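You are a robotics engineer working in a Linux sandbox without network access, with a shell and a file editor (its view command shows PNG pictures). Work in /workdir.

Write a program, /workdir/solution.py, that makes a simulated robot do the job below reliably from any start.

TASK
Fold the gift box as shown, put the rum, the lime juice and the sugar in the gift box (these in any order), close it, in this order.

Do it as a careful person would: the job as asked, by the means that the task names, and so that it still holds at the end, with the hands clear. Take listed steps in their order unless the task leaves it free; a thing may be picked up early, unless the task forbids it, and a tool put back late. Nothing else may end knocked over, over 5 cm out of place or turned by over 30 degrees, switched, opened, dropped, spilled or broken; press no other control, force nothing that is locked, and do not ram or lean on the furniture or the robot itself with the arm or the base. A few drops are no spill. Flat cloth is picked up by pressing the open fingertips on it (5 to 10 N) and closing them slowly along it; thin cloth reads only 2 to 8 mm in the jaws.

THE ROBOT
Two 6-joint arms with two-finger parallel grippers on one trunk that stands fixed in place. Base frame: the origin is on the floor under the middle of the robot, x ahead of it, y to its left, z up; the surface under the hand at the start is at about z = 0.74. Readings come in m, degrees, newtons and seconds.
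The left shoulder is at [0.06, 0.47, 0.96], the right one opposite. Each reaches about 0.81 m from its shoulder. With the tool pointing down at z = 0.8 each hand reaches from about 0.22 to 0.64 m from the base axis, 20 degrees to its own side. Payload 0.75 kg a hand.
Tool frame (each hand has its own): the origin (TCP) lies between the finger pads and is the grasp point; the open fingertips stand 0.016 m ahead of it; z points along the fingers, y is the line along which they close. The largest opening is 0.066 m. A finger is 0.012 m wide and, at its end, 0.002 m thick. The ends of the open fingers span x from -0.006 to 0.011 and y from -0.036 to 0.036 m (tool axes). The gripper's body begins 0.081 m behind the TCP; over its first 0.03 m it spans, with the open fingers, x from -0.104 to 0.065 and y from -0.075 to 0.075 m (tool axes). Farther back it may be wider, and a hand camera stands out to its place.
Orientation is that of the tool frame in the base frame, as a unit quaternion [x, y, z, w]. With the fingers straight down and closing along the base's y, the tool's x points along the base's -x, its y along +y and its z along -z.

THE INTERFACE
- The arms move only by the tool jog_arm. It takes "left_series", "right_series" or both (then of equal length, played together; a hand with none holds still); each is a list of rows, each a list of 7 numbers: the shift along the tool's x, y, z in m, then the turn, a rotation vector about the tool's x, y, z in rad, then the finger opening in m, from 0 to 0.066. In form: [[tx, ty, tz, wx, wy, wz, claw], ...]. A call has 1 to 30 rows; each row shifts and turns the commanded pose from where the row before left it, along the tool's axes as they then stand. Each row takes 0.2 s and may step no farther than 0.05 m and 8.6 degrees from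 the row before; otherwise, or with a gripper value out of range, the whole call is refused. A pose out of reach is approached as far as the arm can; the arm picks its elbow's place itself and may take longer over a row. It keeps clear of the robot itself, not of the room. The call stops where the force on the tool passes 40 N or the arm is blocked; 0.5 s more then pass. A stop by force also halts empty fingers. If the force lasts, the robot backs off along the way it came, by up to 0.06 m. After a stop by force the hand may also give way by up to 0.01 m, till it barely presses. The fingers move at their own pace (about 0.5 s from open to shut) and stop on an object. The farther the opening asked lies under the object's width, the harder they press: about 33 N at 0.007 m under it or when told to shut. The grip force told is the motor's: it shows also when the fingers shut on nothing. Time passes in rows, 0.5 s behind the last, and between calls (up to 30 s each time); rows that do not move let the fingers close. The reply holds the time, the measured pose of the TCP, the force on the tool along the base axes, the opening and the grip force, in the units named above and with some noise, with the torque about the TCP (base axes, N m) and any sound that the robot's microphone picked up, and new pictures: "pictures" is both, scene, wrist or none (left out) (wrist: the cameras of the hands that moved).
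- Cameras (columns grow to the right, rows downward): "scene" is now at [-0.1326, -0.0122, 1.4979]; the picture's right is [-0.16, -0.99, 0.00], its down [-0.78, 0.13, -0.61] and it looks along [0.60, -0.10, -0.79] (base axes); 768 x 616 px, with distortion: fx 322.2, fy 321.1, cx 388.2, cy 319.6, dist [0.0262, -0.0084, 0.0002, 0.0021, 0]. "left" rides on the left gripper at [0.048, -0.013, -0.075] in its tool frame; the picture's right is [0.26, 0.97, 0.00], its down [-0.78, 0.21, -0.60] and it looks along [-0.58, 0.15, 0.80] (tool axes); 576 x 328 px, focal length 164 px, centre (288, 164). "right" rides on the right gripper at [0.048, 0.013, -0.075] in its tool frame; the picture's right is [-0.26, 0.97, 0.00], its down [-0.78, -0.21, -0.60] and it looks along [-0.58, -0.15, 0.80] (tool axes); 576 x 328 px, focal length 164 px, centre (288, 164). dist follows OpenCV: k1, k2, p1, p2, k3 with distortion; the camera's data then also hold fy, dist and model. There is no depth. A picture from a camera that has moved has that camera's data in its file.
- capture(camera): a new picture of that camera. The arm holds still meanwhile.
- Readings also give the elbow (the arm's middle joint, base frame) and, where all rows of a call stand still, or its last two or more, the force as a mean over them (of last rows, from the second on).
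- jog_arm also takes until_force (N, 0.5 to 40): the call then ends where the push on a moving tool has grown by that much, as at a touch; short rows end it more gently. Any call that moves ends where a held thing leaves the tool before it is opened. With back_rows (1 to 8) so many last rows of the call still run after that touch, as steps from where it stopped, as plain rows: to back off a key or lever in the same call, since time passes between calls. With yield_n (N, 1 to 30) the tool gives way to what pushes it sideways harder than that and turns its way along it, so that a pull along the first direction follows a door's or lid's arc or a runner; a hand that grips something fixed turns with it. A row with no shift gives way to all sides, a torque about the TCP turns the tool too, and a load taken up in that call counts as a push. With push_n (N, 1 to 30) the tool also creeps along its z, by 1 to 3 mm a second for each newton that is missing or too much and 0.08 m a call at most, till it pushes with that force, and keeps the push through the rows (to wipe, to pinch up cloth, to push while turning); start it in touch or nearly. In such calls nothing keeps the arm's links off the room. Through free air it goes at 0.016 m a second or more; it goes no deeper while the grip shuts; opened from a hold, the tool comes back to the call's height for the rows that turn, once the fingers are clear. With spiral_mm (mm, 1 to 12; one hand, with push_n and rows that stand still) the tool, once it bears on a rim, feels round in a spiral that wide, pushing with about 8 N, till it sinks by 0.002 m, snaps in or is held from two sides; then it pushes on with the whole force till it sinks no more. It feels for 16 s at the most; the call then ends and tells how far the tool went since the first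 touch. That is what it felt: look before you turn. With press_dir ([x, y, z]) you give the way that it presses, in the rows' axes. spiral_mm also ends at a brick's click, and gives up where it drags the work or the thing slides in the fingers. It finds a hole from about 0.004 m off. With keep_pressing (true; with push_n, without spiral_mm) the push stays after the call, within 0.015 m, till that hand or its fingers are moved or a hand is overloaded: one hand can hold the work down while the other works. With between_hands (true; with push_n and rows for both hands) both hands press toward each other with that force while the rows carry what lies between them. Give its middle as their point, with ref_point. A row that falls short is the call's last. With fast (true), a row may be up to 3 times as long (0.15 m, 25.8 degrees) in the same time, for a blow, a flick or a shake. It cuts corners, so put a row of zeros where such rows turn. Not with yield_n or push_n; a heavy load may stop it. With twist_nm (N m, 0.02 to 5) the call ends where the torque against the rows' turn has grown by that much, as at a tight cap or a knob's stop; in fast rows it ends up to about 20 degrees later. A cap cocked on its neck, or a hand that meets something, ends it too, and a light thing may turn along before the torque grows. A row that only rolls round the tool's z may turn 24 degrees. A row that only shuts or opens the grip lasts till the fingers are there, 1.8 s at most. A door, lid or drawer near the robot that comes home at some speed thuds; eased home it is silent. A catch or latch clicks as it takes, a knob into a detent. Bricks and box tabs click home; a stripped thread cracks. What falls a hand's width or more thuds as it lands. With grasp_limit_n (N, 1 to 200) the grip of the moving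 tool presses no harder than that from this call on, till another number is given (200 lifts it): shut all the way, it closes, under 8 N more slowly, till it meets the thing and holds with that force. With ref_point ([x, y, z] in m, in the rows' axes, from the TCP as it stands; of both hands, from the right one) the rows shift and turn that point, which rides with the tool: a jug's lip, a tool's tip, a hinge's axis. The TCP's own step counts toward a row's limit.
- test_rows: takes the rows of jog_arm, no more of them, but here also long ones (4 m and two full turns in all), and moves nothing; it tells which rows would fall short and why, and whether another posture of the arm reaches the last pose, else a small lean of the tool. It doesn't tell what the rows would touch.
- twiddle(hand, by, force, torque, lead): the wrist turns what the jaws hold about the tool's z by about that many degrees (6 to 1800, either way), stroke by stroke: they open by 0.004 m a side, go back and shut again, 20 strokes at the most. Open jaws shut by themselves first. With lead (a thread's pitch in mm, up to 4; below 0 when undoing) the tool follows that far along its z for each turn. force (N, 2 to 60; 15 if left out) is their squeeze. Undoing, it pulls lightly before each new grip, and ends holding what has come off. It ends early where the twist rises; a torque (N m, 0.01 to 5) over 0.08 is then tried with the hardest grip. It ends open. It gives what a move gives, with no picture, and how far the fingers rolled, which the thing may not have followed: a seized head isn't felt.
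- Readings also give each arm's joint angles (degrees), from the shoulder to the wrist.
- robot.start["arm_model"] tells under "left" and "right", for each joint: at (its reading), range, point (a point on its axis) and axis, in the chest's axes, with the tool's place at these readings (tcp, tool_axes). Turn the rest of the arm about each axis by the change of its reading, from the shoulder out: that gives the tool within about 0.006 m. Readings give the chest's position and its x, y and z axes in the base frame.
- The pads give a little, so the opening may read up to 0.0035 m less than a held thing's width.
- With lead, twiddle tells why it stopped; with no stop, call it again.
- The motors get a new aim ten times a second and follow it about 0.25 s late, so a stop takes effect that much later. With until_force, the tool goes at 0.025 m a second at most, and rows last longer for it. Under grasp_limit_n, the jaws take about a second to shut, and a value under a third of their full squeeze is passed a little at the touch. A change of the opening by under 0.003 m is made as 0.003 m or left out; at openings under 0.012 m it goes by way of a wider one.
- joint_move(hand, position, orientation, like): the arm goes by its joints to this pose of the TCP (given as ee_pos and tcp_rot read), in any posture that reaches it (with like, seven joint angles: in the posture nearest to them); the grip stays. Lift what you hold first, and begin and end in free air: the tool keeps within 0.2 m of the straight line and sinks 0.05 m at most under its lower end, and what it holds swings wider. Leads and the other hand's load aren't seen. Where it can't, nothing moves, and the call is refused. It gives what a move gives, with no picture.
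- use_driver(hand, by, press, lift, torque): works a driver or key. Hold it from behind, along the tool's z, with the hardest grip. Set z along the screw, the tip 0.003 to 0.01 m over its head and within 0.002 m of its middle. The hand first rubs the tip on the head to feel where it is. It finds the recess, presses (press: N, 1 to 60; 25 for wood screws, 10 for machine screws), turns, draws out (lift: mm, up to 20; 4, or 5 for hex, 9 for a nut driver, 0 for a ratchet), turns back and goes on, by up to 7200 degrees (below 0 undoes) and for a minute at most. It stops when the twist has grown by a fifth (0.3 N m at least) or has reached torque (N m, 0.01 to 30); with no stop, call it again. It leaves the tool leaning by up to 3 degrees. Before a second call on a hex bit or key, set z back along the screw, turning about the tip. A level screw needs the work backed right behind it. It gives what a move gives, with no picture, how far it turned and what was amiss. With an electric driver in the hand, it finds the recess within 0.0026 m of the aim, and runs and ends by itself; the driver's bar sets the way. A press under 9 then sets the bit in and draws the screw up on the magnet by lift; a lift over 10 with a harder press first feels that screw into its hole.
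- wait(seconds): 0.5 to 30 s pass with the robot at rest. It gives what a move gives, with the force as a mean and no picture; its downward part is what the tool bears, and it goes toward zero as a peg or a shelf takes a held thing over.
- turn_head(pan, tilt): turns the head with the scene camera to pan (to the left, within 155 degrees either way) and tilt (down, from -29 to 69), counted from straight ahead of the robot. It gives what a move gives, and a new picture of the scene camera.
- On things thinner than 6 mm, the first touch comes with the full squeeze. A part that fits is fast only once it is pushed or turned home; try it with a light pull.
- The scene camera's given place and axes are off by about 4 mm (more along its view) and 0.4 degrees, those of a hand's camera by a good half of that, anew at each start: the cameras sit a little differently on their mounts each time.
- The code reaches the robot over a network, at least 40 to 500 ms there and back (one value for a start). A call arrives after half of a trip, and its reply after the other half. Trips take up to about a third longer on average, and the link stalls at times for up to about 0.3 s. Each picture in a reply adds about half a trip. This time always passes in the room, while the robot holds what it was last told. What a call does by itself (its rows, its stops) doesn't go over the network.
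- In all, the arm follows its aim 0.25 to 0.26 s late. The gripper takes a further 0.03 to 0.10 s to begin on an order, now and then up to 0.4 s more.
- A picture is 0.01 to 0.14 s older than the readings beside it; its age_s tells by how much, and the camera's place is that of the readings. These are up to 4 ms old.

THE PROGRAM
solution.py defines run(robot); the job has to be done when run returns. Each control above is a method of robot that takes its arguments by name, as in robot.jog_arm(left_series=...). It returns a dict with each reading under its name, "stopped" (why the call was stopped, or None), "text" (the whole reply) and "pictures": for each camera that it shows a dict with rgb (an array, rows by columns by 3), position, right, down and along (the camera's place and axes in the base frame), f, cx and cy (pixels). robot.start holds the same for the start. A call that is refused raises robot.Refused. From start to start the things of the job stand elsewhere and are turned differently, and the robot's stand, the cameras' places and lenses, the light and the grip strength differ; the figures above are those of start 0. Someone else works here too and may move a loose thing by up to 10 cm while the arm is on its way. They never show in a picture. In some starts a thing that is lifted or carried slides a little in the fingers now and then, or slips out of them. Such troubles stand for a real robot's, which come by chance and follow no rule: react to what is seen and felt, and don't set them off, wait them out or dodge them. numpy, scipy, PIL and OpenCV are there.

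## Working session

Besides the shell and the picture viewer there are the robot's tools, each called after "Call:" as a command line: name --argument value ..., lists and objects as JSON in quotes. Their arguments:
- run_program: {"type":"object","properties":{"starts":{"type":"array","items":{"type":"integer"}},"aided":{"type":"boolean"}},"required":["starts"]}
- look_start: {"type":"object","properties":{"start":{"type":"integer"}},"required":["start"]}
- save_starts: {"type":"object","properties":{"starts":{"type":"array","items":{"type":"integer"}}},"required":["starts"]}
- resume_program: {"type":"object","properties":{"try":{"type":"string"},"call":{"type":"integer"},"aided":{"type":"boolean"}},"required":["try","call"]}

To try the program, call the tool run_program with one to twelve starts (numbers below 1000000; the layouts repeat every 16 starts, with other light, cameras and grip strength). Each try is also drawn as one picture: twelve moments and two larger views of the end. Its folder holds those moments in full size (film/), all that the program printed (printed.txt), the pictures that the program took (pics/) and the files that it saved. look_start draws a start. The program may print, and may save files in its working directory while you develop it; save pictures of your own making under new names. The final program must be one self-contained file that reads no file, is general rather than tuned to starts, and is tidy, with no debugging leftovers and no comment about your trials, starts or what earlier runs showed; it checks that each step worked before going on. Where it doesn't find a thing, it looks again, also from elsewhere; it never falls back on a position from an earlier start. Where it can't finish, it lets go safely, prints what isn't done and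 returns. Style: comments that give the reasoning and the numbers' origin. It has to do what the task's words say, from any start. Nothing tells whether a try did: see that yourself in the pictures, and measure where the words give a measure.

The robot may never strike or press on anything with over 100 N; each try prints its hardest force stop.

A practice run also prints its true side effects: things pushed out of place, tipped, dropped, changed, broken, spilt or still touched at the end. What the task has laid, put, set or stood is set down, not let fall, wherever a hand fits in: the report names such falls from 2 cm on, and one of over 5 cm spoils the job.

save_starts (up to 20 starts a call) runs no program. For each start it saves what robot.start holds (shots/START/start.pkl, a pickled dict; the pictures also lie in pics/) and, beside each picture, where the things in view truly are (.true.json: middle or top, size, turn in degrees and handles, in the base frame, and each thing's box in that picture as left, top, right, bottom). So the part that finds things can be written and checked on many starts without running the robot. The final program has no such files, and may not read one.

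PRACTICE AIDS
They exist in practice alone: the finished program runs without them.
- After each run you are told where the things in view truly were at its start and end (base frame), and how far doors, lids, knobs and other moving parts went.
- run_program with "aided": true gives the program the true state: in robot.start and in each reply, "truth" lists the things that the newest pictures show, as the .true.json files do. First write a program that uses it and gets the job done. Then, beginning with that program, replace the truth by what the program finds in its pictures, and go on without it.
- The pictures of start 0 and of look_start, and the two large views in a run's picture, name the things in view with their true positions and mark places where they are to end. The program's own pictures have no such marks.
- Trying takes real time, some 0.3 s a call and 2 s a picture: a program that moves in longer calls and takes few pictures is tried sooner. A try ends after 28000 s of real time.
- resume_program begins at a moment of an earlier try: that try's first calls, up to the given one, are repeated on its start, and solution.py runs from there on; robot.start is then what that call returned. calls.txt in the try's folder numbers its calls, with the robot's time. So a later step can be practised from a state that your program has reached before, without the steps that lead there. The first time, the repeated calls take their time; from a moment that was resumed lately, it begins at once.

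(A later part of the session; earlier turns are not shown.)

Call:
run_program --starts '[13,14,0,1,2,5,15,11,24,26]' --aided true

```text
start 13: the program ran to its end; ended at 826 s after 478 calls; force stops 4, the hardest at 40 N; side effects: none; picture: runs/095_start13/film.png
truly, at the start (base frame, m): gift box middle [0.405, 0.076, 0.741], turned 163.0 degrees; rum middle [0.378, 0.393, 0.751], turned 42.0 degrees; gift box inside top [0.405, 0.075, 0.743], turned 163.0 degrees; lime juice middle [0.505, -0.307, 0.75], turned 105.0 degrees; sugar middle [0.287, -0.418, 0.751], turned 164.0 degrees; gift box right side middle [0.292, 0.11, 0.741], turned to 0.0 degrees (shut 90.0, open 0.0); gift box lid middle [0.337, -0.155, 0.741], turned to 0.0 degrees (shut 90.0, open 0.0); gift box right back ear middle [0.257, -0.008, 0.741], turned to 0.0 degrees (shut 90.0, open 0.0); gift box lid flap middle [0.304, -0.264, 0.741], turned to 0.0 degrees (shut 90.0, open 0.0); gift box right lid wing middle [0.232, -0.128, 0.741], turned to 0.0 degrees (shut 90.0, open 0.0); gift box left lid wing middle [0.439, -0.189, 0.741], turned to 0.0 degrees (shut 90.0, open 0.0); gift box back wall middle [0.37, -0.042, 0.741], turned to -0.0 degrees (shut 90.0, open 0.0); gift box right front ear middle [0.327, 0.227, 0.741], turned to -0.0 degrees (shut 90.0, open 0.0); gift box left back ear middle [0.484, -0.075, 0.741], turned to 0.0 degrees (shut 90.0, open 0.0); gift box front wall middle [0.44, 0.195, 0.741], turned to -0.0 degrees (shut 90.0, open 0.0); gift box wall top middle [0.449, 0.223, 0.741], turned to -0.0 degrees (shut 90.0, open 0.0)
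truly, at the end (base frame, m): gift box middle [0.355, 0.061, 0.741], turned 176.0 degrees; rum middle [0.376, 0.458, 0.751], turned 41.0 degrees; gift box inside top [0.355, 0.06, 0.743], turned 176.0 degrees; lime juice middle [0.537, -0.434, 0.75], turned 105.0 degrees; sugar middle [0.322, -0.461, 0.751], turned 164.0 degrees; gift box lid flap middle [0.331, -0.293, 0.742], turned to 0.2 degrees (shut 90.0, open 0.0); gift box inner wall middle [0.363, 0.189, 0.807], turned to 1.5 degrees (shut 90.0, open 0.0); gift box wall top middle [0.364, 0.197, 0.779], turned to 65.7 degrees (shut 90.0, open 0.0); gift box front wall middle [0.363, 0.178, 0.759], turned to 39.8 degrees (shut 90.0, open 0.0); gift box right front ear middle [0.299, 0.16, 0.768], turned to 86.3 degrees (shut 90.0, open 0.0); gift box lid middle [0.338, -0.179, 0.741], turned to -0.0 degrees (shut 90.0, open 0.0); gift box left lid wing middle [0.446, -0.19, 0.742], turned to 0.2 degrees (shut 90.0, open 0.0); gift box right lid wing middle [0.231, -0.176, 0.742], turned to 0.4 degrees (shut 90.0, open 0.0); gift box left front ear middle [0.424, 0.153, 0.769], turned to 84.5 degrees (shut 90.0, open 0.0); gift box right side middle [0.264, 0.067, 0.768], turned to 90.0 degrees (shut 90.0, open 0.0); gift box back wall middle [0.346, -0.062, 0.741], turned to 0.0 degrees (shut 90.0, open 0.0)
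truly, parts that move: gift box right side turns from 90 (shut) to 0 (open) degrees: 0 at the start, 0 to 161.8 on the way, 90 at the end; gift box lid turns from 90 (shut) to 0 (open) degrees: 0 at the start, -0.6 to 0.1 on the way, -0 at the end; gift box right back ear turns from 90 (shut) to 0 (open) degrees: 0 at the start, -78.9 to 146 on the way, 75.8 at the end; gift box lid flap turns from 90 (shut) to 0 (open) degrees: 0 at the start, 0 to 0.3 on the way, 0.2 at the end; gift box right lid wing turns from 90 (shut) to 0 (open) degrees: 0 at the start, 0 to 0.5 on the way, 0.4 at the end; gift box left lid wing turns from 90 (shut) to 0 (open) degrees: 0 at the start, 0 to 0.2 on the way, 0.2 at the end; gift box back wall turns from 90 (shut) to 0 (open) degrees: -0 at the start, -1.2 to 0.7 on the way, 0 at the end; gift box right front ear turns from 90 (shut) to 0 (open) degrees: -0 at the start, -78.9 to 136.5 on the way, 86.3 at the end
fold the front wall: stopped in row 3 (left hand): the force on the tool passed its limit at 40 N (the reading
fold the front wall: stopped in row 2 (left hand): the force on the tool passed its limit at 40 N (the reading
fold the front wall: stopped in row 2 (left hand): the force on the tool passed its limit at 40 N (the reading
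fold the front wall: stopped in row 3 (left hand): the force on the tool passed its limit at 40 N (the reading
GAVE UP 7 fold the front wall

start 14: the program ran to its end; ended at 1370 s after 688 calls; force stops 0; side effects: none; picture: runs/095_start14/film.png
truly, at the start (base frame, m): gift box middle [0.34, 0.096, 0.741], turned -155.0 degrees; rum middle [0.304, 0.4, 0.751], turned -36.0 degrees; gift box inside top [0.34, 0.094, 0.743], turned -155.0 degrees; lime juice middle [0.56, -0.338, 0.75], turned 31.0 degrees; sugar middle [0.362, -0.371, 0.751], turned 12.0 degrees; gift box left side middle [0.446, 0.147, 0.741], turned to 0.0 degrees (shut 90.0, open 0.0); gift box left front ear middle [0.393, 0.257, 0.741], turned to -0.0 degrees (shut 90.0, open 0.0); gift box front wall middle [0.287, 0.207, 0.741], turned to -0.0 degrees (shut 90.0, open 0.0); gift box wall top middle [0.274, 0.234, 0.741], turned to -0.0 degrees (shut 90.0, open 0.0); gift box right lid wing middle [0.348, -0.171, 0.741], turned to 0.0 degrees (shut 90.0, open 0.0); gift box inner wall middle [0.261, 0.261, 0.741], turned to 0.0 degrees (shut 90.0, open 0.0); gift box lid middle [0.444, -0.122, 0.741], turned to 0.0 degrees (shut 90.0, open 0.0); gift box lid flap middle [0.492, -0.224, 0.741], turned to 0.0 degrees (shut 90.0, open 0.0); gift box left back ear middle [0.499, 0.036, 0.741], turned to 0.0 degrees (shut 90.0, open 0.0); gift box back wall middle [0.393, -0.015, 0.741], turned to -0.0 degrees (shut 90.0, open 0.0); gift box right side middle [0.233, 0.045, 0.741], turned to 0.0 degrees (shut 90.0, open 0.0)
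truly, at the end (base frame, m): gift box inside top [0.37, 0.071, 0.743], turned -179.0 degrees; gift box wall top middle [0.368, 0.166, 0.795], turned to 80.9 degrees (shut 90.0, open 0.0); gift box front wall middle [0.368, 0.169, 0.768], turned to 89.5 degrees (shut 90.0, open 0.0); gift box inner wall middle [0.368, 0.162, 0.769], turned to 98.2 degrees (shut 90.0, open 0.0); gift box lid flap middle [0.368, 0.158, 0.77], turned to 86.7 degrees (shut 90.0, open 0.0); gift box lid middle [0.37, 0.065, 0.793], turned to 93.1 degrees (shut 90.0, open 0.0); gift box right side middle [0.278, 0.071, 0.768], turned to 89.5 degrees (shut 90.0, open 0.0); gift box right lid wing middle [0.284, 0.067, 0.772], turned to 93.9 degrees (shut 90.0, open 0.0); gift box left side middle [0.461, 0.074, 0.768], turned to 89.6 degrees (shut 90.0, open 0.0); gift box back wall middle [0.371, -0.025, 0.768], turned to 87.8 degrees (shut 90.0, open 0.0)
truly, parts that move: gift box left side turns from 90 (shut) to 0 (open) degrees: 0 at the start, -0.1 to 160.1 on the way, 89.6 at the end; gift box left front ear turns from 90 (shut) to 0 (open) degrees: -0 at the start, -74.9 to 140.9 on the way, 89.6 at the end; gift box front wall turns from 90 (shut) to 0 (open) degrees: -0 at the start, -0.1 to 90.4 on the way, 89.5 at the end; gift box wall top turns from 90 (shut) to 0 (open) degrees: -0 at the start, -0 to 97.3 on the way, 80.9 at the end; gift box right lid wing turns from 90 (shut) to 0 (open) degrees: 0 at the start, -0.3 to 161 on the way, 93.9 at the end; gift box inner wall turns from 90 (shut) to 0 (open) degrees: 0 at the start, -0.1 to 110.3 on the way, 98.2 at the end; gift box lid turns from 90 (shut) to 0 (open) degrees: 0 at the start, -1.6 to 112.2 on the way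, 93.1 at the end; gift box lid flap turns from 90 (shut) to 0 (open) degrees: 0 at the start, -12.6 to 144 on the way, 86.7 at the end

start 0: the program ran to its end; ended at 949 s after 514 calls; force stops 3, the hardest at 40 N; side effects: none; picture: runs/095_start0/film.png
truly, at the start (base frame, m): gift box middle [0.375, -0.069, 0.741], turned -167.0 degrees; rum middle [0.313, 0.324, 0.751], turned 140.0 degrees; gift box inside top [0.375, -0.071, 0.743], turned -167.0 degrees; lime juice middle [0.274, -0.44, 0.75], turned -178.0 degrees; sugar middle [0.512, -0.509, 0.751], turned -35.0 degrees; gift box front wall middle [0.347, 0.051, 0.741], turned to -0.0 degrees (shut 90.0, open 0.0); gift box wall top middle [0.34, 0.08, 0.741], turned to -0.0 degrees (shut 90.0, open 0.0); gift box inner wall middle [0.334, 0.108, 0.741], turned to -0.0 degrees (shut 90.0, open 0.0); gift box left front ear middle [0.462, 0.076, 0.741], turned to -0.0 degrees (shut 90.0, open 0.0); gift box right front ear middle [0.232, 0.023, 0.741], turned to -0.0 degrees (shut 90.0, open 0.0); gift box lid flap middle [0.454, -0.415, 0.741], turned to 0.0 degrees (shut 90.0, open 0.0); gift box left side middle [0.49, -0.043, 0.741], turned to 0.0 degrees (shut 90.0, open 0.0); gift box right side middle [0.259, -0.096, 0.741], turned to 0.0 degrees (shut 90.0, open 0.0); gift box right lid wing middle [0.324, -0.332, 0.741], turned to 0.0 degrees (shut 90.0, open 0.0); gift box lid middle [0.429, -0.305, 0.741], turned to 0.0 degrees (shut 90.0, open 0.0); gift box back wall middle [0.402, -0.19, 0.741], turned to -0.0 degrees (shut 90.0, open 0.0)
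truly, at the end (base frame, m): gift box middle [0.361, 0.068, 0.742], turned 179.0 degrees; rum middle [0.319, 0.441, 0.751], turned 138.0 degrees; gift box inside top [0.361, 0.066, 0.743], turned 179.0 degrees; lime juice middle [0.32, -0.518, 0.75], turned -178.0 degrees; sugar middle [0.512, -0.509, 0.751], turned -35.0 degrees; gift box inner wall middle [0.363, 0.207, 0.814], turned to 0.8 degrees (shut 90.0, open 0.0); gift box lid flap middle [0.356, -0.287, 0.742], turned to 0.2 degrees (shut 90.0, open 0.0); gift box wall top middle [0.363, 0.199, 0.785], turned to 24.4 degrees (shut 90.0, open 0.0); gift box front wall middle [0.363, 0.181, 0.762], turned to 49.8 degrees (shut 90.0, open 0.0); gift box right front ear middle [0.3, 0.163, 0.768], turned to 87.6 degrees (shut 90.0, open 0.0); gift box left front ear middle [0.429, 0.165, 0.772], turned to 80.1 degrees (shut 90.0, open 0.0); gift box lid middle [0.358, -0.174, 0.741], turned to 0.0 degrees (shut 90.0, open 0.0); gift box right lid wing middle [0.25, -0.176, 0.742], turned to 1.4 degrees (shut 90.0, open 0.0); gift box left lid wing middle [0.466, -0.179, 0.742], turned to 0.3 degrees (shut 90.0, open 0.0); gift box right side middle [0.27, 0.069, 0.768], turned to 90.5 degrees (shut 90.0, open 0.0); gift box left side middle [0.457, 0.066, 0.768], turned to 81.4 degrees (shut 90.0, open 0.0)
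truly, parts that move: gift box front wall turns from 90 (shut) to 0 (open) degrees: -0 at the start, -0.1 to 90.5 on the way, 49.8 at the end; gift box wall top turns from 90 (shut) to 0 (open) degrees: -0 at the start, -0 to 49.6 on the way, 24.4 at the end; gift box inner wall turns from 90 (shut) to 0 (open) degrees: -0 at the start, -1.5 to 11.5 on the way, 0.8 at the end; gift box left front ear turns from 90 (shut) to 0 (open) degrees: -0 at the start, -77.8 to 140 on the way, 80.1 at the end; gift box right front ear turns from 90 (shut) to 0 (open) degrees: -0 at the start, -78.4 to 136.6 on the way, 87.6 at the end; gift box lid flap turns from 90 (shut) to 0 (open) degrees: 0 at the start, 0 to 0.4 on the way, 0.2 at the end; gift box left side turns from 90 (shut) to 0 (open) degrees: 0 at the start, 0 to 161 on the way, 81.4 at the end; gift box right side turns from 90 (shut) to 0 (open) degrees: 0 at the start, 0 to 161.1 on the way, 90.5 at the end
fold the front wall: the inner wall isn't between the fingers
fold the front wall: stopped in row 3 (left hand): the force on the tool passed its limit at 40 N (the reading
fold the front wall: stopped in row 5 (left hand): the force on the tool passed its limit at 40 N (the reading
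fold the front wall: stopped in row 3 (left hand): the force on the tool passed its limit at 40 N (the reading
GAVE UP 7 fold the front wall

start 1: the program ran to its end; ended at 1283 s after 684 calls; force stops 0; side effects: none; picture: runs/095_start1/film.png
truly, at the start (base frame, m): gift box middle [0.311, 0.087, 0.741], turned -170.0 degrees; rum middle [0.401, 0.343, 0.751], turned 69.0 degrees; gift box inside top [0.311, 0.086, 0.743], turned -170.0 degrees; lime juice middle [0.532, -0.341, 0.75], turned 23.0 degrees; sugar middle [0.294, -0.395, 0.751], turned 91.0 degrees; gift box lid flap middle [0.376, -0.262, 0.741], turned to 0.0 degrees (shut 90.0, open 0.0); gift box lid middle [0.355, -0.15, 0.741], turned to 0.0 degrees (shut 90.0, open 0.0); gift box right lid wing middle [0.249, -0.173, 0.741], turned to 0.0 degrees (shut 90.0, open 0.0); gift box right side middle [0.195, 0.066, 0.741], turned to 0.0 degrees (shut 90.0, open 0.0); gift box left lid wing middle [0.462, -0.134, 0.741], turned to 0.0 degrees (shut 90.0, open 0.0); gift box front wall middle [0.288, 0.208, 0.741], turned to -0.0 degrees (shut 90.0, open 0.0); gift box back wall middle [0.333, -0.034, 0.741], turned to -0.0 degrees (shut 90.0, open 0.0); gift box right front ear middle [0.173, 0.186, 0.741], turned to -0.0 degrees (shut 90.0, open 0.0); gift box wall top middle [0.283, 0.238, 0.741], turned to -0.0 degrees (shut 90.0, open 0.0); gift box left side middle [0.427, 0.109, 0.741], turned to 0.0 degrees (shut 90.0, open 0.0); gift box right back ear middle [0.217, -0.055, 0.741], turned to 0.0 degrees (shut 90.0, open 0.0)
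truly, at the end (base frame, m): gift box inside top [0.365, 0.066, 0.743], turned -178.0 degrees; gift box wall top middle [0.362, 0.161, 0.795], turned to 83.4 degrees (shut 90.0, open 0.0); gift box front wall middle [0.362, 0.165, 0.768], turned to 89.5 degrees (shut 90.0, open 0.0); gift box inner wall middle [0.362, 0.158, 0.769], turned to 95.7 degrees (shut 90.0, open 0.0); gift box lid flap middle [0.363, 0.153, 0.766], turned to 85.8 degrees (shut 90.0, open 0.0); gift box lid middle [0.365, 0.061, 0.791], turned to 94.1 degrees (shut 90.0, open 0.0); gift box right side middle [0.274, 0.065, 0.768], turned to 91.3 degrees (shut 90.0, open 0.0); gift box left side middle [0.457, 0.071, 0.768], turned to 89.6 degrees (shut 90.0, open 0.0); gift box back wall middle [0.368, -0.03, 0.768], turned to 88.0 degrees (shut 90.0, open 0.0)
truly, parts that move: gift box lid flap turns from 90 (shut) to 0 (open) degrees: 0 at the start, -20.7 to 145.6 on the way, 85.8 at the end; gift box lid turns from 90 (shut) to 0 (open) degrees: 0 at the start, -1.5 to 113.9 on the way, 94.1 at the end; gift box right lid wing turns from 90 (shut) to 0 (open) degrees: 0 at the start, -0.4 to 161 on the way, 93.6 at the end; gift box right side turns from 90 (shut) to 0 (open) degrees: 0 at the start, 0 to 161.7 on the way, 91.3 at the end; gift box left lid wing turns from 90 (shut) to 0 (open) degrees: 0 at the start, 0 to 166.4 on the way, 96.1 at the end; gift box front wall turns from 90 (shut) to 0 (open) degrees: -0 at the start, -0.1 to 90.5 on the way, 89.5 at the end; gift box back wall turns from 90 (shut) to 0 (open) degrees: -0 at the start, -2.3 to 90.7 on the way, 88 at the end; gift box right front ear turns from 90 (shut) to 0 (open) degrees: -0 at the start, -78.9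 to 136.5 on the way, 89.6 at the end

start 2: the program ran to its end; ended at 1442 s after 691 calls; force stops 0; side effects: none; picture: runs/095_start2/film.png
truly, at the start (base frame, m): gift box middle [0.467, 0.046, 0.741], turned -170.0 degrees; rum middle [0.461, 0.421, 0.751], turned 130.0 degrees; gift box inside top [0.467, 0.044, 0.743], turned -170.0 degrees; lime juice middle [0.501, -0.428, 0.75], turned -160.0 degrees; sugar middle [0.352, -0.358, 0.751], turned 93.0 degrees; gift box right front ear middle [0.329, 0.146, 0.741], turned to -0.0 degrees (shut 90.0, open 0.0); gift box right lid wing middle [0.403, -0.214, 0.741], turned to 0.0 degrees (shut 90.0, open 0.0); gift box right side middle [0.351, 0.025, 0.741], turned to 0.0 degrees (shut 90.0, open 0.0); gift box right back ear middle [0.372, -0.096, 0.741], turned to 0.0 degrees (shut 90.0, open 0.0); gift box lid middle [0.509, -0.192, 0.741], turned to 0.0 degrees (shut 90.0, open 0.0); gift box front wall middle [0.446, 0.167, 0.741], turned to -0.0 degrees (shut 90.0, open 0.0); gift box wall top middle [0.44, 0.196, 0.741], turned to -0.0 degrees (shut 90.0, open 0.0); gift box inner wall middle [0.435, 0.225, 0.741], turned to -0.0 degrees (shut 90.0, open 0.0); gift box lid flap middle [0.528, -0.304, 0.741], turned to 0.0 degrees (shut 90.0, open 0.0); gift box back wall middle [0.488, -0.076, 0.741], turned to -0.0 degrees (shut 90.0, open 0.0); gift box left lid wing middle [0.616, -0.177, 0.741], turned to 0.0 degrees (shut 90.0, open 0.0)
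truly, at the end (base frame, m): gift box inside top [0.382, 0.063, 0.743], turned 180.0 degrees; gift box wall top middle [0.382, 0.158, 0.795], turned to 84.3 degrees (shut 90.0, open 0.0); gift box front wall middle [0.383, 0.162, 0.768], turned to 89.5 degrees (shut 90.0, open 0.0); gift box inner wall middle [0.382, 0.154, 0.769], turned to 94.9 degrees (shut 90.0, open 0.0); gift box lid flap middle [0.382, 0.15, 0.766], turned to 86.7 degrees (shut 90.0, open 0.0); gift box lid middle [0.382, 0.059, 0.791], turned to 93.3 degrees (shut 90.0, open 0.0); gift box right side middle [0.291, 0.065, 0.768], turned to 90.3 degrees (shut 90.0, open 0.0); gift box right lid wing middle [0.298, 0.061, 0.77], turned to 96.7 degrees (shut 90.0, open 0.0); gift box left side middle [0.474, 0.065, 0.768], turned to 89.5 degrees (shut 90.0, open 0.0)
truly, parts that move: gift box right front ear turns from 90 (shut) to 0 (open) degrees: -0 at the start, -78.9 to 139.9 on the way, 89.6 at the end; gift box right lid wing turns from 90 (shut) to 0 (open) degrees: 0 at the start, -0.9 to 165.1 on the way, 96.7 at the end; gift box right side turns from 90 (shut) to 0 (open) degrees: 0 at the start, 0 to 161.7 on the way, 90.3 at the end; gift box right back ear turns from 90 (shut) to 0 (open) degrees: 0 at the start, -78.9 to 172 on the way, 89.4 at the end; gift box lid turns from 90 (shut) to 0 (open) degrees: 0 at the start, -1.5 to 112.4 on the way, 93.3 at the end; gift box front wall turns from 90 (shut) to 0 (open) degrees: -0 at the start, -0.1 to 90.6 on the way, 89.5 at the end; gift box wall top turns from 90 (shut) to 0 (open) degrees: -0 at the start, -0 to 97.5 on the way, 84.3 at the end; gift box inner wall turns from 90 (shut) to 0 (open) degrees: -0 at the start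, -0 to 110.6 on the way, 94.9 at the end

start 5: the program ran to its end; ended at 1328 s after 674 calls; force stops 0; side effects: none; picture: runs/095_start5/film.png
truly, at the start (base frame, m): gift box middle [0.308, 0.027, 0.741], turned 162.0 degrees; rum middle [0.582, 0.317, 0.751], turned -109.0 degrees; gift box inside top [0.308, 0.026, 0.743], turned 162.0 degrees; lime juice middle [0.564, -0.332, 0.75], turned -9.0 degrees; sugar middle [0.34, -0.358, 0.751], turned -97.0 degrees; gift box front wall middle [0.347, 0.144, 0.741], turned to -0.0 degrees (shut 90.0, open 0.0); gift box left lid wing middle [0.333, -0.239, 0.741], turned to 0.0 degrees (shut 90.0, open 0.0); gift box wall top middle [0.357, 0.172, 0.741], turned to -0.0 degrees (shut 90.0, open 0.0); gift box inner wall middle [0.366, 0.2, 0.741], turned to -0.0 degrees (shut 90.0, open 0.0); gift box right front ear middle [0.235, 0.181, 0.741], turned to -0.0 degrees (shut 90.0, open 0.0); gift box left front ear middle [0.459, 0.106, 0.741], turned to -0.0 degrees (shut 90.0, open 0.0); gift box left back ear middle [0.382, -0.126, 0.741], turned to 0.0 degrees (shut 90.0, open 0.0); gift box lid middle [0.232, -0.202, 0.741], turned to 0.0 degrees (shut 90.0, open 0.0); gift box right side middle [0.196, 0.064, 0.741], turned to 0.0 degrees (shut 90.0, open 0.0); gift box left side middle [0.42, -0.01, 0.741], turned to 0.0 degrees (shut 90.0, open 0.0); gift box lid flap middle [0.196, -0.309, 0.741], turned to 0.0 degrees (shut 90.0, open 0.0)
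truly, at the end (base frame, m): gift box inside top [0.367, 0.06, 0.743], turned -180.0 degrees; gift box wall top middle [0.366, 0.155, 0.795], turned to 82.3 degrees (shut 90.0, open 0.0); gift box front wall middle [0.366, 0.158, 0.768], turned to 89.5 degrees (shut 90.0, open 0.0); gift box inner wall middle [0.366, 0.151, 0.769], turned to 96.9 degrees (shut 90.0, open 0.0); gift box lid flap middle [0.366, 0.146, 0.766], turned to 85.7 degrees (shut 90.0, open 0.0); gift box lid middle [0.367, 0.054, 0.791], turned to 94.2 degrees (shut 90.0, open 0.0); gift box right side middle [0.275, 0.061, 0.768], turned to 90.6 degrees (shut 90.0, open 0.0); gift box right lid wing middle [0.281, 0.057, 0.77], turned to 95.3 degrees (shut 90.0, open 0.0); gift box left side middle [0.458, 0.061, 0.768], turned to 89.6 degrees (shut 90.0, open 0.0); gift box back wall middle [0.367, -0.036, 0.768], turned to 87.8 degrees (shut 90.0, open 0.0)
truly, parts that move: gift box front wall turns from 90 (shut) to 0 (open) degrees: -0 at the start, -0.1 to 90.4 on the way, 89.5 at the end; gift box left lid wing turns from 90 (shut) to 0 (open) degrees: 0 at the start, 0 to 166.3 on the way, 96.5 at the end; gift box wall top turns from 90 (shut) to 0 (open) degrees: -0 at the start, -0 to 97.5 on the way, 82.3 at the end; gift box inner wall turns from 90 (shut) to 0 (open) degrees: -0 at the start, -0 to 110.4 on the way, 96.9 at the end; gift box right front ear turns from 90 (shut) to 0 (open) degrees: -0 at the start, -78.1 to 136.4 on the way, 89.6 at the end; gift box left front ear turns from 90 (shut) to 0 (open) degrees: -0 at the start, -77.6 to 143.7 on the way, 89.6 at the end; gift box left back ear turns from 90 (shut) to 0 (open) degrees: 0 at the start, -77.6 to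 172 on the way, 92.1 at the end; gift box lid turns from 90 (shut) to 0 (open) degrees: 0 at the start, -1.7 to 112.9 on the way, 94.2 at the end

start 15: the program ran to its end; ended at 1711 s after 746 calls; force stops 0; side effects: none; picture: runs/095_start15/film.png
truly, at the start (base frame, m): gift box middle [0.399, 0.014, 0.741], turned 157.0 degrees; rum middle [0.544, 0.342, 0.751], turned 46.0 degrees; gift box inside top [0.399, 0.013, 0.743], turned 157.0 degrees; lime juice middle [0.417, -0.416, 0.75], turned 27.0 degrees; sugar middle [0.387, -0.548, 0.751], turned 169.0 degrees; gift box lid middle [0.306, -0.208, 0.741], turned to 0.0 degrees (shut 90.0, open 0.0); gift box left lid wing middle [0.404, -0.253, 0.741], turned to 0.0 degrees (shut 90.0, open 0.0); gift box lid flap middle [0.262, -0.313, 0.741], turned to 0.0 degrees (shut 90.0, open 0.0); gift box right side middle [0.291, 0.06, 0.741], turned to 0.0 degrees (shut 90.0, open 0.0); gift box right back ear middle [0.243, -0.053, 0.741], turned to 0.0 degrees (shut 90.0, open 0.0); gift box right lid wing middle [0.205, -0.169, 0.741], turned to 0.0 degrees (shut 90.0, open 0.0); gift box back wall middle [0.352, -0.099, 0.741], turned to -0.0 degrees (shut 90.0, open 0.0); gift box left back ear middle [0.461, -0.144, 0.741], turned to 0.0 degrees (shut 90.0, open 0.0); gift box right front ear middle [0.338, 0.173, 0.741], turned to -0.0 degrees (shut 90.0, open 0.0); gift box front wall middle [0.447, 0.128, 0.741], turned to -0.0 degrees (shut 90.0, open 0.0); gift box wall top middle [0.459, 0.155, 0.741], turned to -0.0 degrees (shut 90.0, open 0.0)
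truly, at the end (base frame, m): gift box inside top [0.358, 0.069, 0.743], turned -179.0 degrees; gift box wall top middle [0.357, 0.164, 0.795], turned to 81.8 degrees (shut 90.0, open 0.0); gift box front wall middle [0.357, 0.167, 0.768], turned to 89.5 degrees (shut 90.0, open 0.0); gift box inner wall middle [0.357, 0.16, 0.769], turned to 97.3 degrees (shut 90.0, open 0.0); gift box lid flap middle [0.357, 0.156, 0.768], turned to 86.5 degrees (shut 90.0, open 0.0); gift box lid middle [0.358, 0.064, 0.792], turned to 93.4 degrees (shut 90.0, open 0.0); gift box right side middle [0.267, 0.069, 0.768], turned to 90.9 degrees (shut 90.0, open 0.0); gift box right lid wing middle [0.273, 0.066, 0.771], turned to 95.8 degrees (shut 90.0, open 0.0); gift box left side middle [0.45, 0.072, 0.768], turned to 89.7 degrees (shut 90.0, open 0.0)
truly, parts that move: gift box lid turns from 90 (shut) to 0 (open) degrees: 0 at the start, -1.5 to 113.4 on the way, 93.4 at the end; gift box left lid wing turns from 90 (shut) to 0 (open) degrees: 0 at the start, -0.1 to 170.9 on the way, 100.7 at the end; gift box lid flap turns from 90 (shut) to 0 (open) degrees: 0 at the start, -12.2 to 152.1 on the way, 86.5 at the end; gift box right side turns from 90 (shut) to 0 (open) degrees: 0 at the start, 0 to 161.8 on the way, 90.9 at the end; gift box right back ear turns from 90 (shut) to 0 (open) degrees: 0 at the start, -78.9 to 172 on the way, 95.8 at the end; gift box right lid wing turns from 90 (shut) to 0 (open) degrees: 0 at the start, -0.2 to 162.4 on the way, 95.8 at the end; gift box back wall turns from 90 (shut) to 0 (open) degrees: -0 at the start, -1.8 to 90.8 on the way, 88.1 at the end; gift box left back ear turns from 90 (shut) to 0 (open) degrees: 0 at the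 start, -77.4 to 172 on the way, 93.2 at the end
clear the table: stopped in row 9 (right hand): the held thing left the tool; the commanded pose is now the me
put in the sugar: stopped in row 3 (right hand): the held thing left the tool; the commanded pose is now the m
put in the rum: the rum lies where the lid has to go

start 11: the program ran to its end; ended at 920 s after 494 calls; force stops 4, the hardest at 40 N; side effects: none; picture: runs/095_start11/film.png
truly, at the start (base frame, m): gift box middle [0.338, 0.08, 0.741], turned 161.0 degrees; rum middle [0.363, 0.434, 0.751], turned -108.0 degrees; gift box inside top [0.337, 0.078, 0.743], turned 161.0 degrees; lime juice middle [0.547, -0.469, 0.75], turned -152.0 degrees; sugar middle [0.403, -0.423, 0.751], turned -164.0 degrees; gift box left lid wing middle [0.36, -0.187, 0.741], turned to 0.0 degrees (shut 90.0, open 0.0); gift box lid middle [0.259, -0.148, 0.741], turned to 0.0 degrees (shut 90.0, open 0.0); gift box lid flap middle [0.223, -0.255, 0.741], turned to 0.0 degrees (shut 90.0, open 0.0); gift box front wall middle [0.378, 0.197, 0.741], turned to -0.0 degrees (shut 90.0, open 0.0); gift box right side middle [0.226, 0.118, 0.741], turned to 0.0 degrees (shut 90.0, open 0.0); gift box left back ear middle [0.409, -0.074, 0.741], turned to 0.0 degrees (shut 90.0, open 0.0); gift box left side middle [0.449, 0.042, 0.741], turned to 0.0 degrees (shut 90.0, open 0.0); gift box back wall middle [0.298, -0.037, 0.741], turned to -0.0 degrees (shut 90.0, open 0.0); gift box wall top middle [0.387, 0.225, 0.741], turned to -0.0 degrees (shut 90.0, open 0.0); gift box right front ear middle [0.266, 0.234, 0.741], turned to -0.0 degrees (shut 90.0, open 0.0); gift box left front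 ear middle [0.489, 0.158, 0.741], turned to -0.0 degrees (shut 90.0, open 0.0)
truly, at the end (base frame, m): gift box middle [0.366, 0.066, 0.742], turned 178.0 degrees; rum middle [0.363, 0.434, 0.751], turned -108.0 degrees; gift box inside top [0.366, 0.064, 0.743], turned 178.0 degrees; lime juice middle [0.547, -0.469, 0.75], turned -152.0 degrees; sugar middle [0.408, -0.454, 0.751], turned -162.0 degrees; gift box lid flap middle [0.353, -0.289, 0.742], turned to 0.2 degrees (shut 90.0, open 0.0); gift box inner wall middle [0.371, 0.205, 0.814], turned to 8.3 degrees (shut 90.0, open 0.0); gift box wall top middle [0.371, 0.197, 0.786], turned to 16.5 degrees (shut 90.0, open 0.0); gift box front wall middle [0.37, 0.179, 0.762], turned to 50.3 degrees (shut 90.0, open 0.0); gift box right front ear middle [0.307, 0.163, 0.768], turned to 87.2 degrees (shut 90.0, open 0.0); gift box lid middle [0.357, -0.175, 0.741], turned to 0.0 degrees (shut 90.0, open 0.0); gift box right lid wing middle [0.249, -0.175, 0.742], turned to 1.4 degrees (shut 90.0, open 0.0); gift box left front ear middle [0.436, 0.161, 0.772], turned to 80.5 degrees (shut 90.0, open 0.0); gift box left lid wing middle [0.465, -0.183, 0.742], turned to 0.2 degrees (shut 90.0, open 0.0); gift box right side middle [0.274, 0.069, 0.768], turned to 89.9 degrees (shut 90.0, open 0.0); gift box back wall middle [0.361, -0.058, 0.741], turned to -0.0 degrees (shut 90.0, open 0.0)
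truly, parts that move: gift box left lid wing turns from 90 (shut) to 0 (open) degrees: 0 at the start, 0 to 0.3 on the way, 0.2 at the end; gift box lid turns from 90 (shut) to 0 (open) degrees: 0 at the start, -0.6 to 0.3 on the way, 0 at the end; gift box lid flap turns from 90 (shut) to 0 (open) degrees: 0 at the start, 0 to 0.5 on the way, 0.2 at the end; gift box front wall turns from 90 (shut) to 0 (open) degrees: -0 at the start, -0.1 to 90.5 on the way, 50.3 at the end; gift box right side turns from 90 (shut) to 0 (open) degrees: 0 at the start, 0 to 161.5 on the way, 89.9 at the end; gift box left back ear turns from 90 (shut) to 0 (open) degrees: 0 at the start, -77.4 to 140.8 on the way, 72.9 at the end; gift box left side turns from 90 (shut) to 0 (open) degrees: 0 at the start, 0 to 160.8 on the way, 81.7 at the end; gift box back wall turns from 90 (shut) to 0 (open) degrees: -0 at the start, -1.2 to 0.7 on the way, -0 at the end
fold the front wall: stopped in row 5 (left hand): the force on the tool passed its limit at 40 N (the reading
fold the front wall: stopped in row 3 (left hand): the force on the tool passed its limit at 40 N (the reading
fold the front wall: stopped in row 5 (left hand): the force on the tool passed its limit at 40 N (the reading
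fold the front wall: stopped in row 3 (left hand): the force on the tool passed its limit at 40 N (the reading
GAVE UP 7 fold the front wall

start 24: the program ran to its end; ended at 1000 s after 575 calls; force stops 0; side effects: none; picture: runs/095_start24/film.png
truly, at the start (base frame, m): gift box middle [0.431, 0.099, 0.741], turned 146.0 degrees; rum middle [0.298, 0.509, 0.751], turned 49.0 degrees; gift box inside top [0.43, 0.097, 0.743], turned 146.0 degrees; lime juice middle [0.48, -0.233, 0.75], turned -150.0 degrees; sugar middle [0.364, -0.393, 0.751], turned -129.0 degrees; gift box lid middle [0.297, -0.102, 0.741], turned to 0.0 degrees (shut 90.0, open 0.0); gift box back wall middle [0.362, -0.004, 0.741], turned to -0.0 degrees (shut 90.0, open 0.0); gift box left lid wing middle [0.384, -0.165, 0.741], turned to 0.0 degrees (shut 90.0, open 0.0); gift box left back ear middle [0.461, -0.069, 0.741], turned to 0.0 degrees (shut 90.0, open 0.0); gift box right side middle [0.333, 0.164, 0.741], turned to 0.0 degrees (shut 90.0, open 0.0); gift box right lid wing middle [0.205, -0.045, 0.741], turned to 0.0 degrees (shut 90.0, open 0.0); gift box right front ear middle [0.401, 0.266, 0.741], turned to -0.0 degrees (shut 90.0, open 0.0); gift box lid flap middle [0.234, -0.196, 0.741], turned to 0.0 degrees (shut 90.0, open 0.0); gift box right back ear middle [0.265, 0.063, 0.741], turned to 0.0 degrees (shut 90.0, open 0.0); gift box front wall middle [0.5, 0.201, 0.741], turned to -0.0 degrees (shut 90.0, open 0.0); gift box wall top middle [0.516, 0.226, 0.741], turned to -0.0 degrees (shut 90.0, open 0.0)
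truly, at the end (base frame, m): gift box middle [0.368, 0.062, 0.741], turned 175.0 degrees; rum middle [0.298, 0.509, 0.751], turned 49.0 degrees; gift box inside top [0.368, 0.06, 0.743], turned 175.0 degrees; lime juice middle [0.527, -0.479, 0.75], turned -151.0 degrees; sugar middle [0.378, -0.457, 0.751], turned -127.0 degrees; gift box lid flap middle [0.34, -0.292, 0.742], turned to 0.2 degrees (shut 90.0, open 0.0); gift box inner wall middle [0.383, 0.241, 0.758], turned to -1.0 degrees (shut 90.0, open 0.0); gift box wall top middle [0.381, 0.214, 0.747], turned to 18.9 degrees (shut 90.0, open 0.0); gift box right front ear middle [0.313, 0.169, 0.769], turned to 72.4 degrees (shut 90.0, open 0.0); gift box front wall middle [0.378, 0.185, 0.744], turned to 4.5 degrees (shut 90.0, open 0.0); gift box lid middle [0.349, -0.178, 0.742], turned to -0.1 degrees (shut 90.0, open 0.0); gift box right lid wing middle [0.241, -0.173, 0.742], turned to 0.2 degrees (shut 90.0, open 0.0); gift box left front ear middle [0.439, 0.158, 0.768], turned to 73.5 degrees (shut 90.0, open 0.0); gift box left lid wing middle [0.457, -0.191, 0.742], turned to 0.2 degrees (shut 90.0, open 0.0); gift box right side middle [0.277, 0.069, 0.768], turned to 88.6 degrees (shut 90.0, open 0.0); gift box back wall middle [0.359, -0.061, 0.742], turned to 0.1 degrees (shut 90.0, open 0.0)
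truly, parts that move: gift box lid turns from 90 (shut) to 0 (open) degrees: 0 at the start, -0.6 to 0.1 on the way, -0.1 at the end; gift box back wall turns from 90 (shut) to 0 (open) degrees: -0 at the start, -1.2 to 0.6 on the way, 0.1 at the end; gift box left lid wing turns from 90 (shut) to 0 (open) degrees: 0 at the start, 0 to 0.3 on the way, 0.2 at the end; gift box left back ear turns from 90 (shut) to 0 (open) degrees: 0 at the start, -78 to 145 on the way, 74.7 at the end; gift box right side turns from 90 (shut) to 0 (open) degrees: 0 at the start, 0 to 161.1 on the way, 88.6 at the end; gift box right lid wing turns from 90 (shut) to 0 (open) degrees: 0 at the start, 0 to 0.3 on the way, 0.2 at the end; gift box right front ear turns from 90 (shut) to 0 (open) degrees: -0 at the start, -78.5 to 136.5 on the way, 72.4 at the end; gift box lid flap turns from 90 (shut) to 0 (open) degrees: 0 at the start, 0 to 0.3 on the way, 0.2 at the end
fold the front wall: the inner wall isn't between the fingers
fold the front wall: the inner wall isn't between the fingers
fold the front wall: the inner wall isn't between the fingers
fold the front wall: the inner wall isn't between the fingers
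GAVE UP 7 fold the front wall

start 26: the program ran to its end; ended at 1030 s after 524 calls; force stops 3, the hardest at 46 N; side effects: none; picture: runs/095_start26/film.png
truly, at the start (base frame, m): gift box middle [0.432, 0.045, 0.741], turned 158.0 degrees; rum middle [0.527, 0.479, 0.751], turned -114.0 degrees; gift box inside top [0.431, 0.043, 0.743], turned 158.0 degrees; lime juice middle [0.514, -0.306, 0.75], turned 28.0 degrees; sugar middle [0.297, -0.397, 0.751], turned 179.0 degrees; gift box right side middle [0.322, 0.09, 0.741], turned to 0.0 degrees (shut 90.0, open 0.0); gift box right front ear middle [0.37, 0.203, 0.741], turned to -0.0 degrees (shut 90.0, open 0.0); gift box right back ear middle [0.276, -0.023, 0.741], turned to 0.0 degrees (shut 90.0, open 0.0); gift box front wall middle [0.479, 0.159, 0.741], turned to -0.0 degrees (shut 90.0, open 0.0); gift box wall top middle [0.49, 0.186, 0.741], turned to -0.0 degrees (shut 90.0, open 0.0); gift box lid middle [0.339, -0.178, 0.741], turned to 0.0 degrees (shut 90.0, open 0.0); gift box back wall middle [0.385, -0.069, 0.741], turned to -0.0 degrees (shut 90.0, open 0.0); gift box right lid wing middle [0.238, -0.14, 0.741], turned to 0.0 degrees (shut 90.0, open 0.0); gift box inner wall middle [0.502, 0.214, 0.741], turned to -0.0 degrees (shut 90.0, open 0.0); gift box lid flap middle [0.296, -0.283, 0.741], turned to 0.0 degrees (shut 90.0, open 0.0); gift box left lid wing middle [0.438, -0.223, 0.741], turned to 0.0 degrees (shut 90.0, open 0.0)
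truly, at the end (base frame, m): gift box middle [0.364, 0.068, 0.742], turned 178.0 degrees; rum middle [0.527, 0.479, 0.751], turned -114.0 degrees; gift box inside top [0.364, 0.067, 0.743], turned 178.0 degrees; lime juice middle [0.532, -0.478, 0.75], turned 28.0 degrees; sugar middle [0.317, -0.455, 0.751], turned 179.0 degrees; gift box inner wall middle [0.368, 0.211, 0.813], turned to 0.9 degrees (shut 90.0, open 0.0); gift box lid flap middle [0.353, -0.286, 0.742], turned to 0.3 degrees (shut 90.0, open 0.0); gift box wall top middle [0.368, 0.2, 0.786], turned to 16.7 degrees (shut 90.0, open 0.0); gift box front wall middle [0.367, 0.182, 0.762], turned to 50.8 degrees (shut 90.0, open 0.0); gift box right front ear middle [0.305, 0.165, 0.768], turned to 87.7 degrees (shut 90.0, open 0.0); gift box lid middle [0.357, -0.173, 0.741], turned to 0.0 degrees (shut 90.0, open 0.0); gift box left front ear middle [0.433, 0.164, 0.772], turned to 80.9 degrees (shut 90.0, open 0.0); gift box right lid wing middle [0.249, -0.173, 0.742], turned to 1.0 degrees (shut 90.0, open 0.0); gift box left lid wing middle [0.464, -0.179, 0.742], turned to 0.3 degrees (shut 90.0, open 0.0); gift box right side middle [0.273, 0.071, 0.768], turned to 90.5 degrees (shut 90.0, open 0.0); gift box left side middle [0.459, 0.066, 0.768], turned to 82.1 degrees (shut 90.0, open 0.0)
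truly, parts that move: gift box right side turns from 90 (shut) to 0 (open) degrees: 0 at the start, 0 to 161.5 on the way, 90.5 at the end; gift box right front ear turns from 90 (shut) to 0 (open) degrees: -0 at the start, -78.8 to 136.4 on the way, 87.7 at the end; gift box right back ear turns from 90 (shut) to 0 (open) degrees: 0 at the start, -78.8 to 144.4 on the way, 75.2 at the end; gift box front wall turns from 90 (shut) to 0 (open) degrees: -0 at the start, -0.1 to 90.5 on the way, 50.8 at the end; gift box wall top turns from 90 (shut) to 0 (open) degrees: -0 at the start, -0 to 37.5 on the way, 16.7 at the end; gift box lid turns from 90 (shut) to 0 (open) degrees: 0 at the start, -0.4 to 0.1 on the way, 0 at the end; gift box back wall turns from 90 (shut) to 0 (open) degrees: -0 at the start, -0.9 to 1.4 on the way, -0 at the end; gift box right lid wing turns from 90 (shut) to 0 (open) degrees: 0 at the start, 0 to 1 on the way, 1 at the end
fold the front wall: stopped in row 1 (left hand): the force on the tool passed its limit at 45 N (the reading
fold the front wall: the tabs didn't click home
fold the front wall: stopped in row 1 (left hand): the force on the tool passed its limit at 46 N (the reading
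fold the front wall: stopped in row 3 (left hand): the force on the tool passed its limit at 40 N (the reading
GAVE UP 7 fold the front wall
```

```bash
cd /workdir; for s in 13 0 11 24 26; do echo "#### $s"; sed -n '/== 7/,$p' runs/095_start$s/log.txt | cut -c1-150 | awk '{print} /FAILED #/{n++} n>=1{exit}' | grep -v "^!!"; done; for s in 14 1; do echo "#### $s"; sed -n '/== 7/,/== 8/p' runs/095_start$s/log.txt | cut -c1-150|head -18; done
```

```text
#### 13
== 7 fold the front wall
      look #348 scene 363 372 0.8 True err [1.1 0.2] -0.4 | box(361 78 742 y2 t0) | est/true 
   after slide  #349 t619 
      look #351 right 69 76 0.8 True err [-0.2 -0.5] -1.0 |  | est/true 
      width right 1.8
      look #357 left 89 98 1.1 True err [ 1.7 -2.2] -0.1 | nS90 box(362 79 741 y1 t0) | est/true 
         [11.7 85.1 92.2] [-8.1  8.1  2.5]
         [12.  76.5 83.8] [-6.   4.6  5.4]
         [12.6 86.3 64.6] [ 4.4 -2.6  7.2]
         [12.8 76.4 66.8] [-16.3  11.6  27.8]
      STOP 369 stopped in row 3 (left hand): the force on the tool passed its limit at 40 N (the readings
   FAILED #370 t658 FW90 WT63 IW6 fFE98 nFE90 fS84 box(358 71 741 y1 t0)
#### 0
== 7 fold the front wall
      look #320 scene 372 374 0.8 True err [3.2 1.5] -0.1 | box(361 73 742 y1 t0) | est/true nS 88/92
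   after slide  #321 t628 
      look #323 right 61 73 1.4 True err [ 5.5 -0.2] -0.5 |  | est/true 
      width right 1.8
      look #329 left 88 91 1.0 True err [ 3.8 -2.5] -0.1 | nS90 box(362 75 742 y1 t0) | est/true 
         [ 9.6 84.8 89.9] [-8.2  6.9  1. ]
         [11.3 79.2 82.7] [-5.4  6.2  2.8]
         [12.3 86.2 63. ] [ 3.3 -1.8  4.5]
         [11.5 82.1 48.9] [-6.9  5.9  3.4]
         [11.2 80.8 39.3] [-7.8  6.8  1. ]
      way (62, 35, 10, 38, 7) #343 t671 WT13 fS87 box(363 67 741 y1 t0)
         [11.6 80.6 31.2] [-7.6  6.9  1.1]
      way (68, 24, 4, 32, 14) #345 t673 
         [12.9 84.6 22.7] [-9.9  7.   2. ]
      way (74, 18, 0, 28, 20) #347 t674 fS89
         [10.3 87.3 18.4] [-13.7   8.2   4.3]
      shut #349 t676 fFE84 box(364 65 741 y0 t0)
      lifted #351 t678 fFE75
      width left 0.0
      shut #355 t683 fFE85
      lifted #357 t685 fFE82 fS87 box(364 65 743 y0 t1)
      width left 0.0
      shut #361 t691 fFE85 box(364 65 741 y0 t0)
      lifted #363 t693 fFE80 box(364 65 743 y0 t1)
      width left 0.0
      width left 27.0
   FAILED #366 t696 fFE72 fS85 box(364 65 741 y0 t0)
#### 11
== 7 fold the front wall
      look #298 scene 368 374 0.7 True err [ 3.8 -2.1] -0.2 | box(363 77 741 y1 t0) | est/true nS 89/92
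   after slide  #299 t597 
      look #301 right 65 74 1.3 True err [ 6.4 -4.2] -0.7 |  | est/true 
      width right 1.9
      look #307 left 95 103 0.3 True err [ 3.7 -5.3] 0.3 | nS90 box(366 77 741 y0 t0) | est/true 
         [ 8.9 86.5 89.5] [-7.   6.8  1.6]
         [10.5 77.4 83. ] [-5.4  5.5  5.4]
         [12.6 85.8 69.5] [-0.8  3.8 21.3]
         [12.3 80.9 46.8] [-2.7  3.3  2.8]
         [13.  84.2 35.9] [-6.5  8.5  2.9]
      way (62, 35, 10, 38, 7) #321 t640 FW80 WT16 IW2 fFE88 nFE89 fS82 box(362 73 741 y0 t0)
         [11.8 83.1 29.6] [-7.   9.4  2.9]
      way (68, 24, 4, 32, 14) #323 t642 FW84 WT23 IW7 box(362 72 741 y0 t0)
         [11.5 83.  27.2] [-12.   10.4  11.2]
      way (74, 18, 0, 28, 20) #325 t643 FW87 WT28 IW10
         [11.3 83.5 26.4] [-14.   10.7  19. ]
      shut #327 t645 FW84 IW13 box(363 72 741 y0 t0)
      lifted #329 t647 FW75
      width left 24.2
      shut #333 t653 FW81 WT35 IW15
      lifted #335 t655 FW72 fFE86
      width left 29.1
      shut #339 t660 FW81 WT33 IW17 fFE88 box(363 71 741 y0 t0)
      lifted #341 t661 FW71 IW19 fFE86
      width left 28.8
      STOP 343 stopped in row 5 (left hand): the force on the tool passed its limit at 40 N (the readings
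   FAILED #344 t665 FW78
#### 24
== 7 fold the front wall
      look #357 scene 362 372 0.7 True err [1.8 1.4] -0.2 | box(365 75 742 y1 t0) | est/true 
   after slide  #358 t693 
      look #360 right 66 77 0.8 True err [1.6 0.4] -0.4 |  | est/true 
      width right 1.9
      look #366 left 104 104 0.4 True err [1.5 0.1] -0.2 | box(365 76 741 y1 t0) | est/true 
         [ 6.9 82.5 88.6] [-7.4  5.3  0.4]
         [10.7 77.6 82.5] [-4.1  3.9  2.4]
         [10.9 86.8 63.1] [ 2.  -1.9  4.5]
         [11.2 80.9 48.9] [-5.6  5.1  3.3]
         [11.1 80.1 39.2] [-8.   6.1  3. ]
      way (62, 35, 10, 38, 7) #380 t736 FW5 WT19 fS86 box(363 74 741 y1 t0)
         [12.5 81.2 31.1] [-7.8  6.8  1.6]
      way (68, 24, 4, 32, 14) #382 t737 
         [12.2 85.1 23.5] [-9.   6.5  2.6]
      way (74, 18, 0, 28, 20) #384 t738 
         [10.5 88.1 18.7] [-10.2   7.8   4.4]
      shut #386 t740 fFE86 box(364 73 741 y0 t0)
      lifted #388 t742 fFE79 fS89
      width left 0.0
      shut #392 t747 fFE89
      lifted #394 t749 fFE86 fS87 box(364 73 743 y0 t1)
      width left 0.0
      shut #398 t754 fFE89 box(364 73 741 y0 t0)
      lifted #400 t755 fFE86 fS85 box(364 73 743 y0 t1)
      width left 0.0
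      width left 27.1
   FAILED #403 t758 fFE75 box(364 73 741 y0 t0)
#### 26
== 7 fold the front wall
      look #320 scene 368 372 0.6 True err [ 2.7 -1.4] -0.3 | box(360 75 742 y1 t0) | est/true nS 88/91
   after slide  #321 t665 
      look #323 right 63 70 1.3 True err [ 4.6 -4. ] -0.8 |  | est/true 
      width right 1.8
      look #329 left 94 97 1.2 True err [ 5.6 -4.3] 0.3 | box(361 76 742 y0 t0) | est/true 
         [ 9.1 84.8 89.6] [-7.9  6.8  0.9]
         [10.  77.5 83.6] [-7.9  7.7  5.7]
         [12.8 84.8 68.8] [-1.5  3.9 18.2]
         [13.  79.1 48.3] [-2.4  2.8  4.6]
         [11.3 82.9 37.2] [-7.6  9.9  2.1]
      way (62, 35, 10, 38, 7) #343 t712 FW78 WT16 fFE87 nFE89 fS81 box(363 71 742 y0 t0)
         [12.1 82.1 30.1] [-8.9  9.5  1.9]
      way (68, 24, 4, 32, 14) #345 t713 FW83 WT21 IW3 box(363 71 741 y0 t0)
         [11.1 81.7 28.6] [-16.5  11.2  12.4]
      way (74, 18, 0, 28, 20) #347 t715 FW85 WT26 IW7 box(364 70 741 y0 t0)
         [10.5 82.1 29.2] [-19.9  13.1  21. ]
      STOP 348 stopped in row 1 (left hand): the force on the tool passed its limit at 45 N (the readings
   FAILED #349 t716 FW77 WT14 IW1 box(369 67 742 y-1 t0)
#### 14
== 7 fold the front wall
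      look #356 scene 371 374 1.4 True err [-6.1  0.7] -0.4 | box(372 75 742 y1 t0) | est/true 
   after slide  #357 t690 
      look #359 right 63 75 0.6 True err [-6.7  1.5] -1.0 |  | est/true 
      width right 2.0
      look #365 left 91 94 2.4 True err [-4.5 -3.7] -0.4 | box(375 75 742 y1 t0) | est/true 
         [10.3 85.4 91.5] [-6.9  7.4  4.3]
         [13.4 78.3 82.8] [-7.   6.2  4.6]
         [11.9 83.2 66.2] [ 2.2 -2.7  7.7]
         [11.8 79.7 52.5] [-7.1  4.6  8.4]
         [11.9 78.6 39.7] [-7.   5.6  5.6]
      way (62, 35, 10, 38, 7) #379 t733 FW88 WT96 IW34 fFE90 nFE90 fS90 box(370 70 741 y0 t0)
         [12.1 79.2 31.7] [-9.3  4.6  6.5]
      way (68, 24, 4, 32, 14) #381 t735 IW51
         [11.4 82.  23.7] [-9.1  4.7  5.5]
      way (74, 18, 0, 28, 20) #383 t736 IW62 box(369 70 741 y0 t0)
         [10.9 85.9 17.5] [-9.6  3.1  6.2]
      shut #385 t738 WT91 IW72 box(369 72 741 y1 t0)
#### 1
== 7 fold the front wall
      look #341 scene 361 374 0.3 True err [1.9 2.8] -0.3 | box(362 72 742 y1 t0) | est/true 
   after slide  #342 t624 
      look #344 right 62 81 0.6 True err [2.5 3.2] -0.3 |  | est/true 
      width right 2.0
      look #350 left 76 97 1.3 True err [ 2.8 -2.5] -0.2 | box(364 73 741 y1 t0) | est/true 
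         [10.5 85.2 88.6] [-9.1  7.   2.7]
         [10.8 78.3 83.5] [-8.9  8.3  5.2]
         [11.7 83.  65.9] [ 3.  -2.9  7.8]
         [11.6 79.5 50.6] [-6.1  3.4  6.2]
         [11.7 78.3 40.2] [-8.5  5.   4.9]
      STOP 363 stopped in row 3 (left hand): the held thing left the tool; the commanded pose is now the 
      way (62, 35, 10, 38, 7) #366 t667 FW88 WT96 IW28 fFE90 nFE90 fS90 box(361 67 741 y0 t0)
         [12.  79.3 32.8] [-5.   2.3  0.6]
      STOP 367 stopped in row 3 (left hand): the held thing left the tool; the commanded pose is now the 
      way (68, 24, 4, 32, 14) #370 t671 IW37
         [13.9 80.9 31.9] [-10.6   5.1   4.6]
      STOP 371 stopped in row 2 (left hand): the held thing left the tool; the commanded pose is now the 
```

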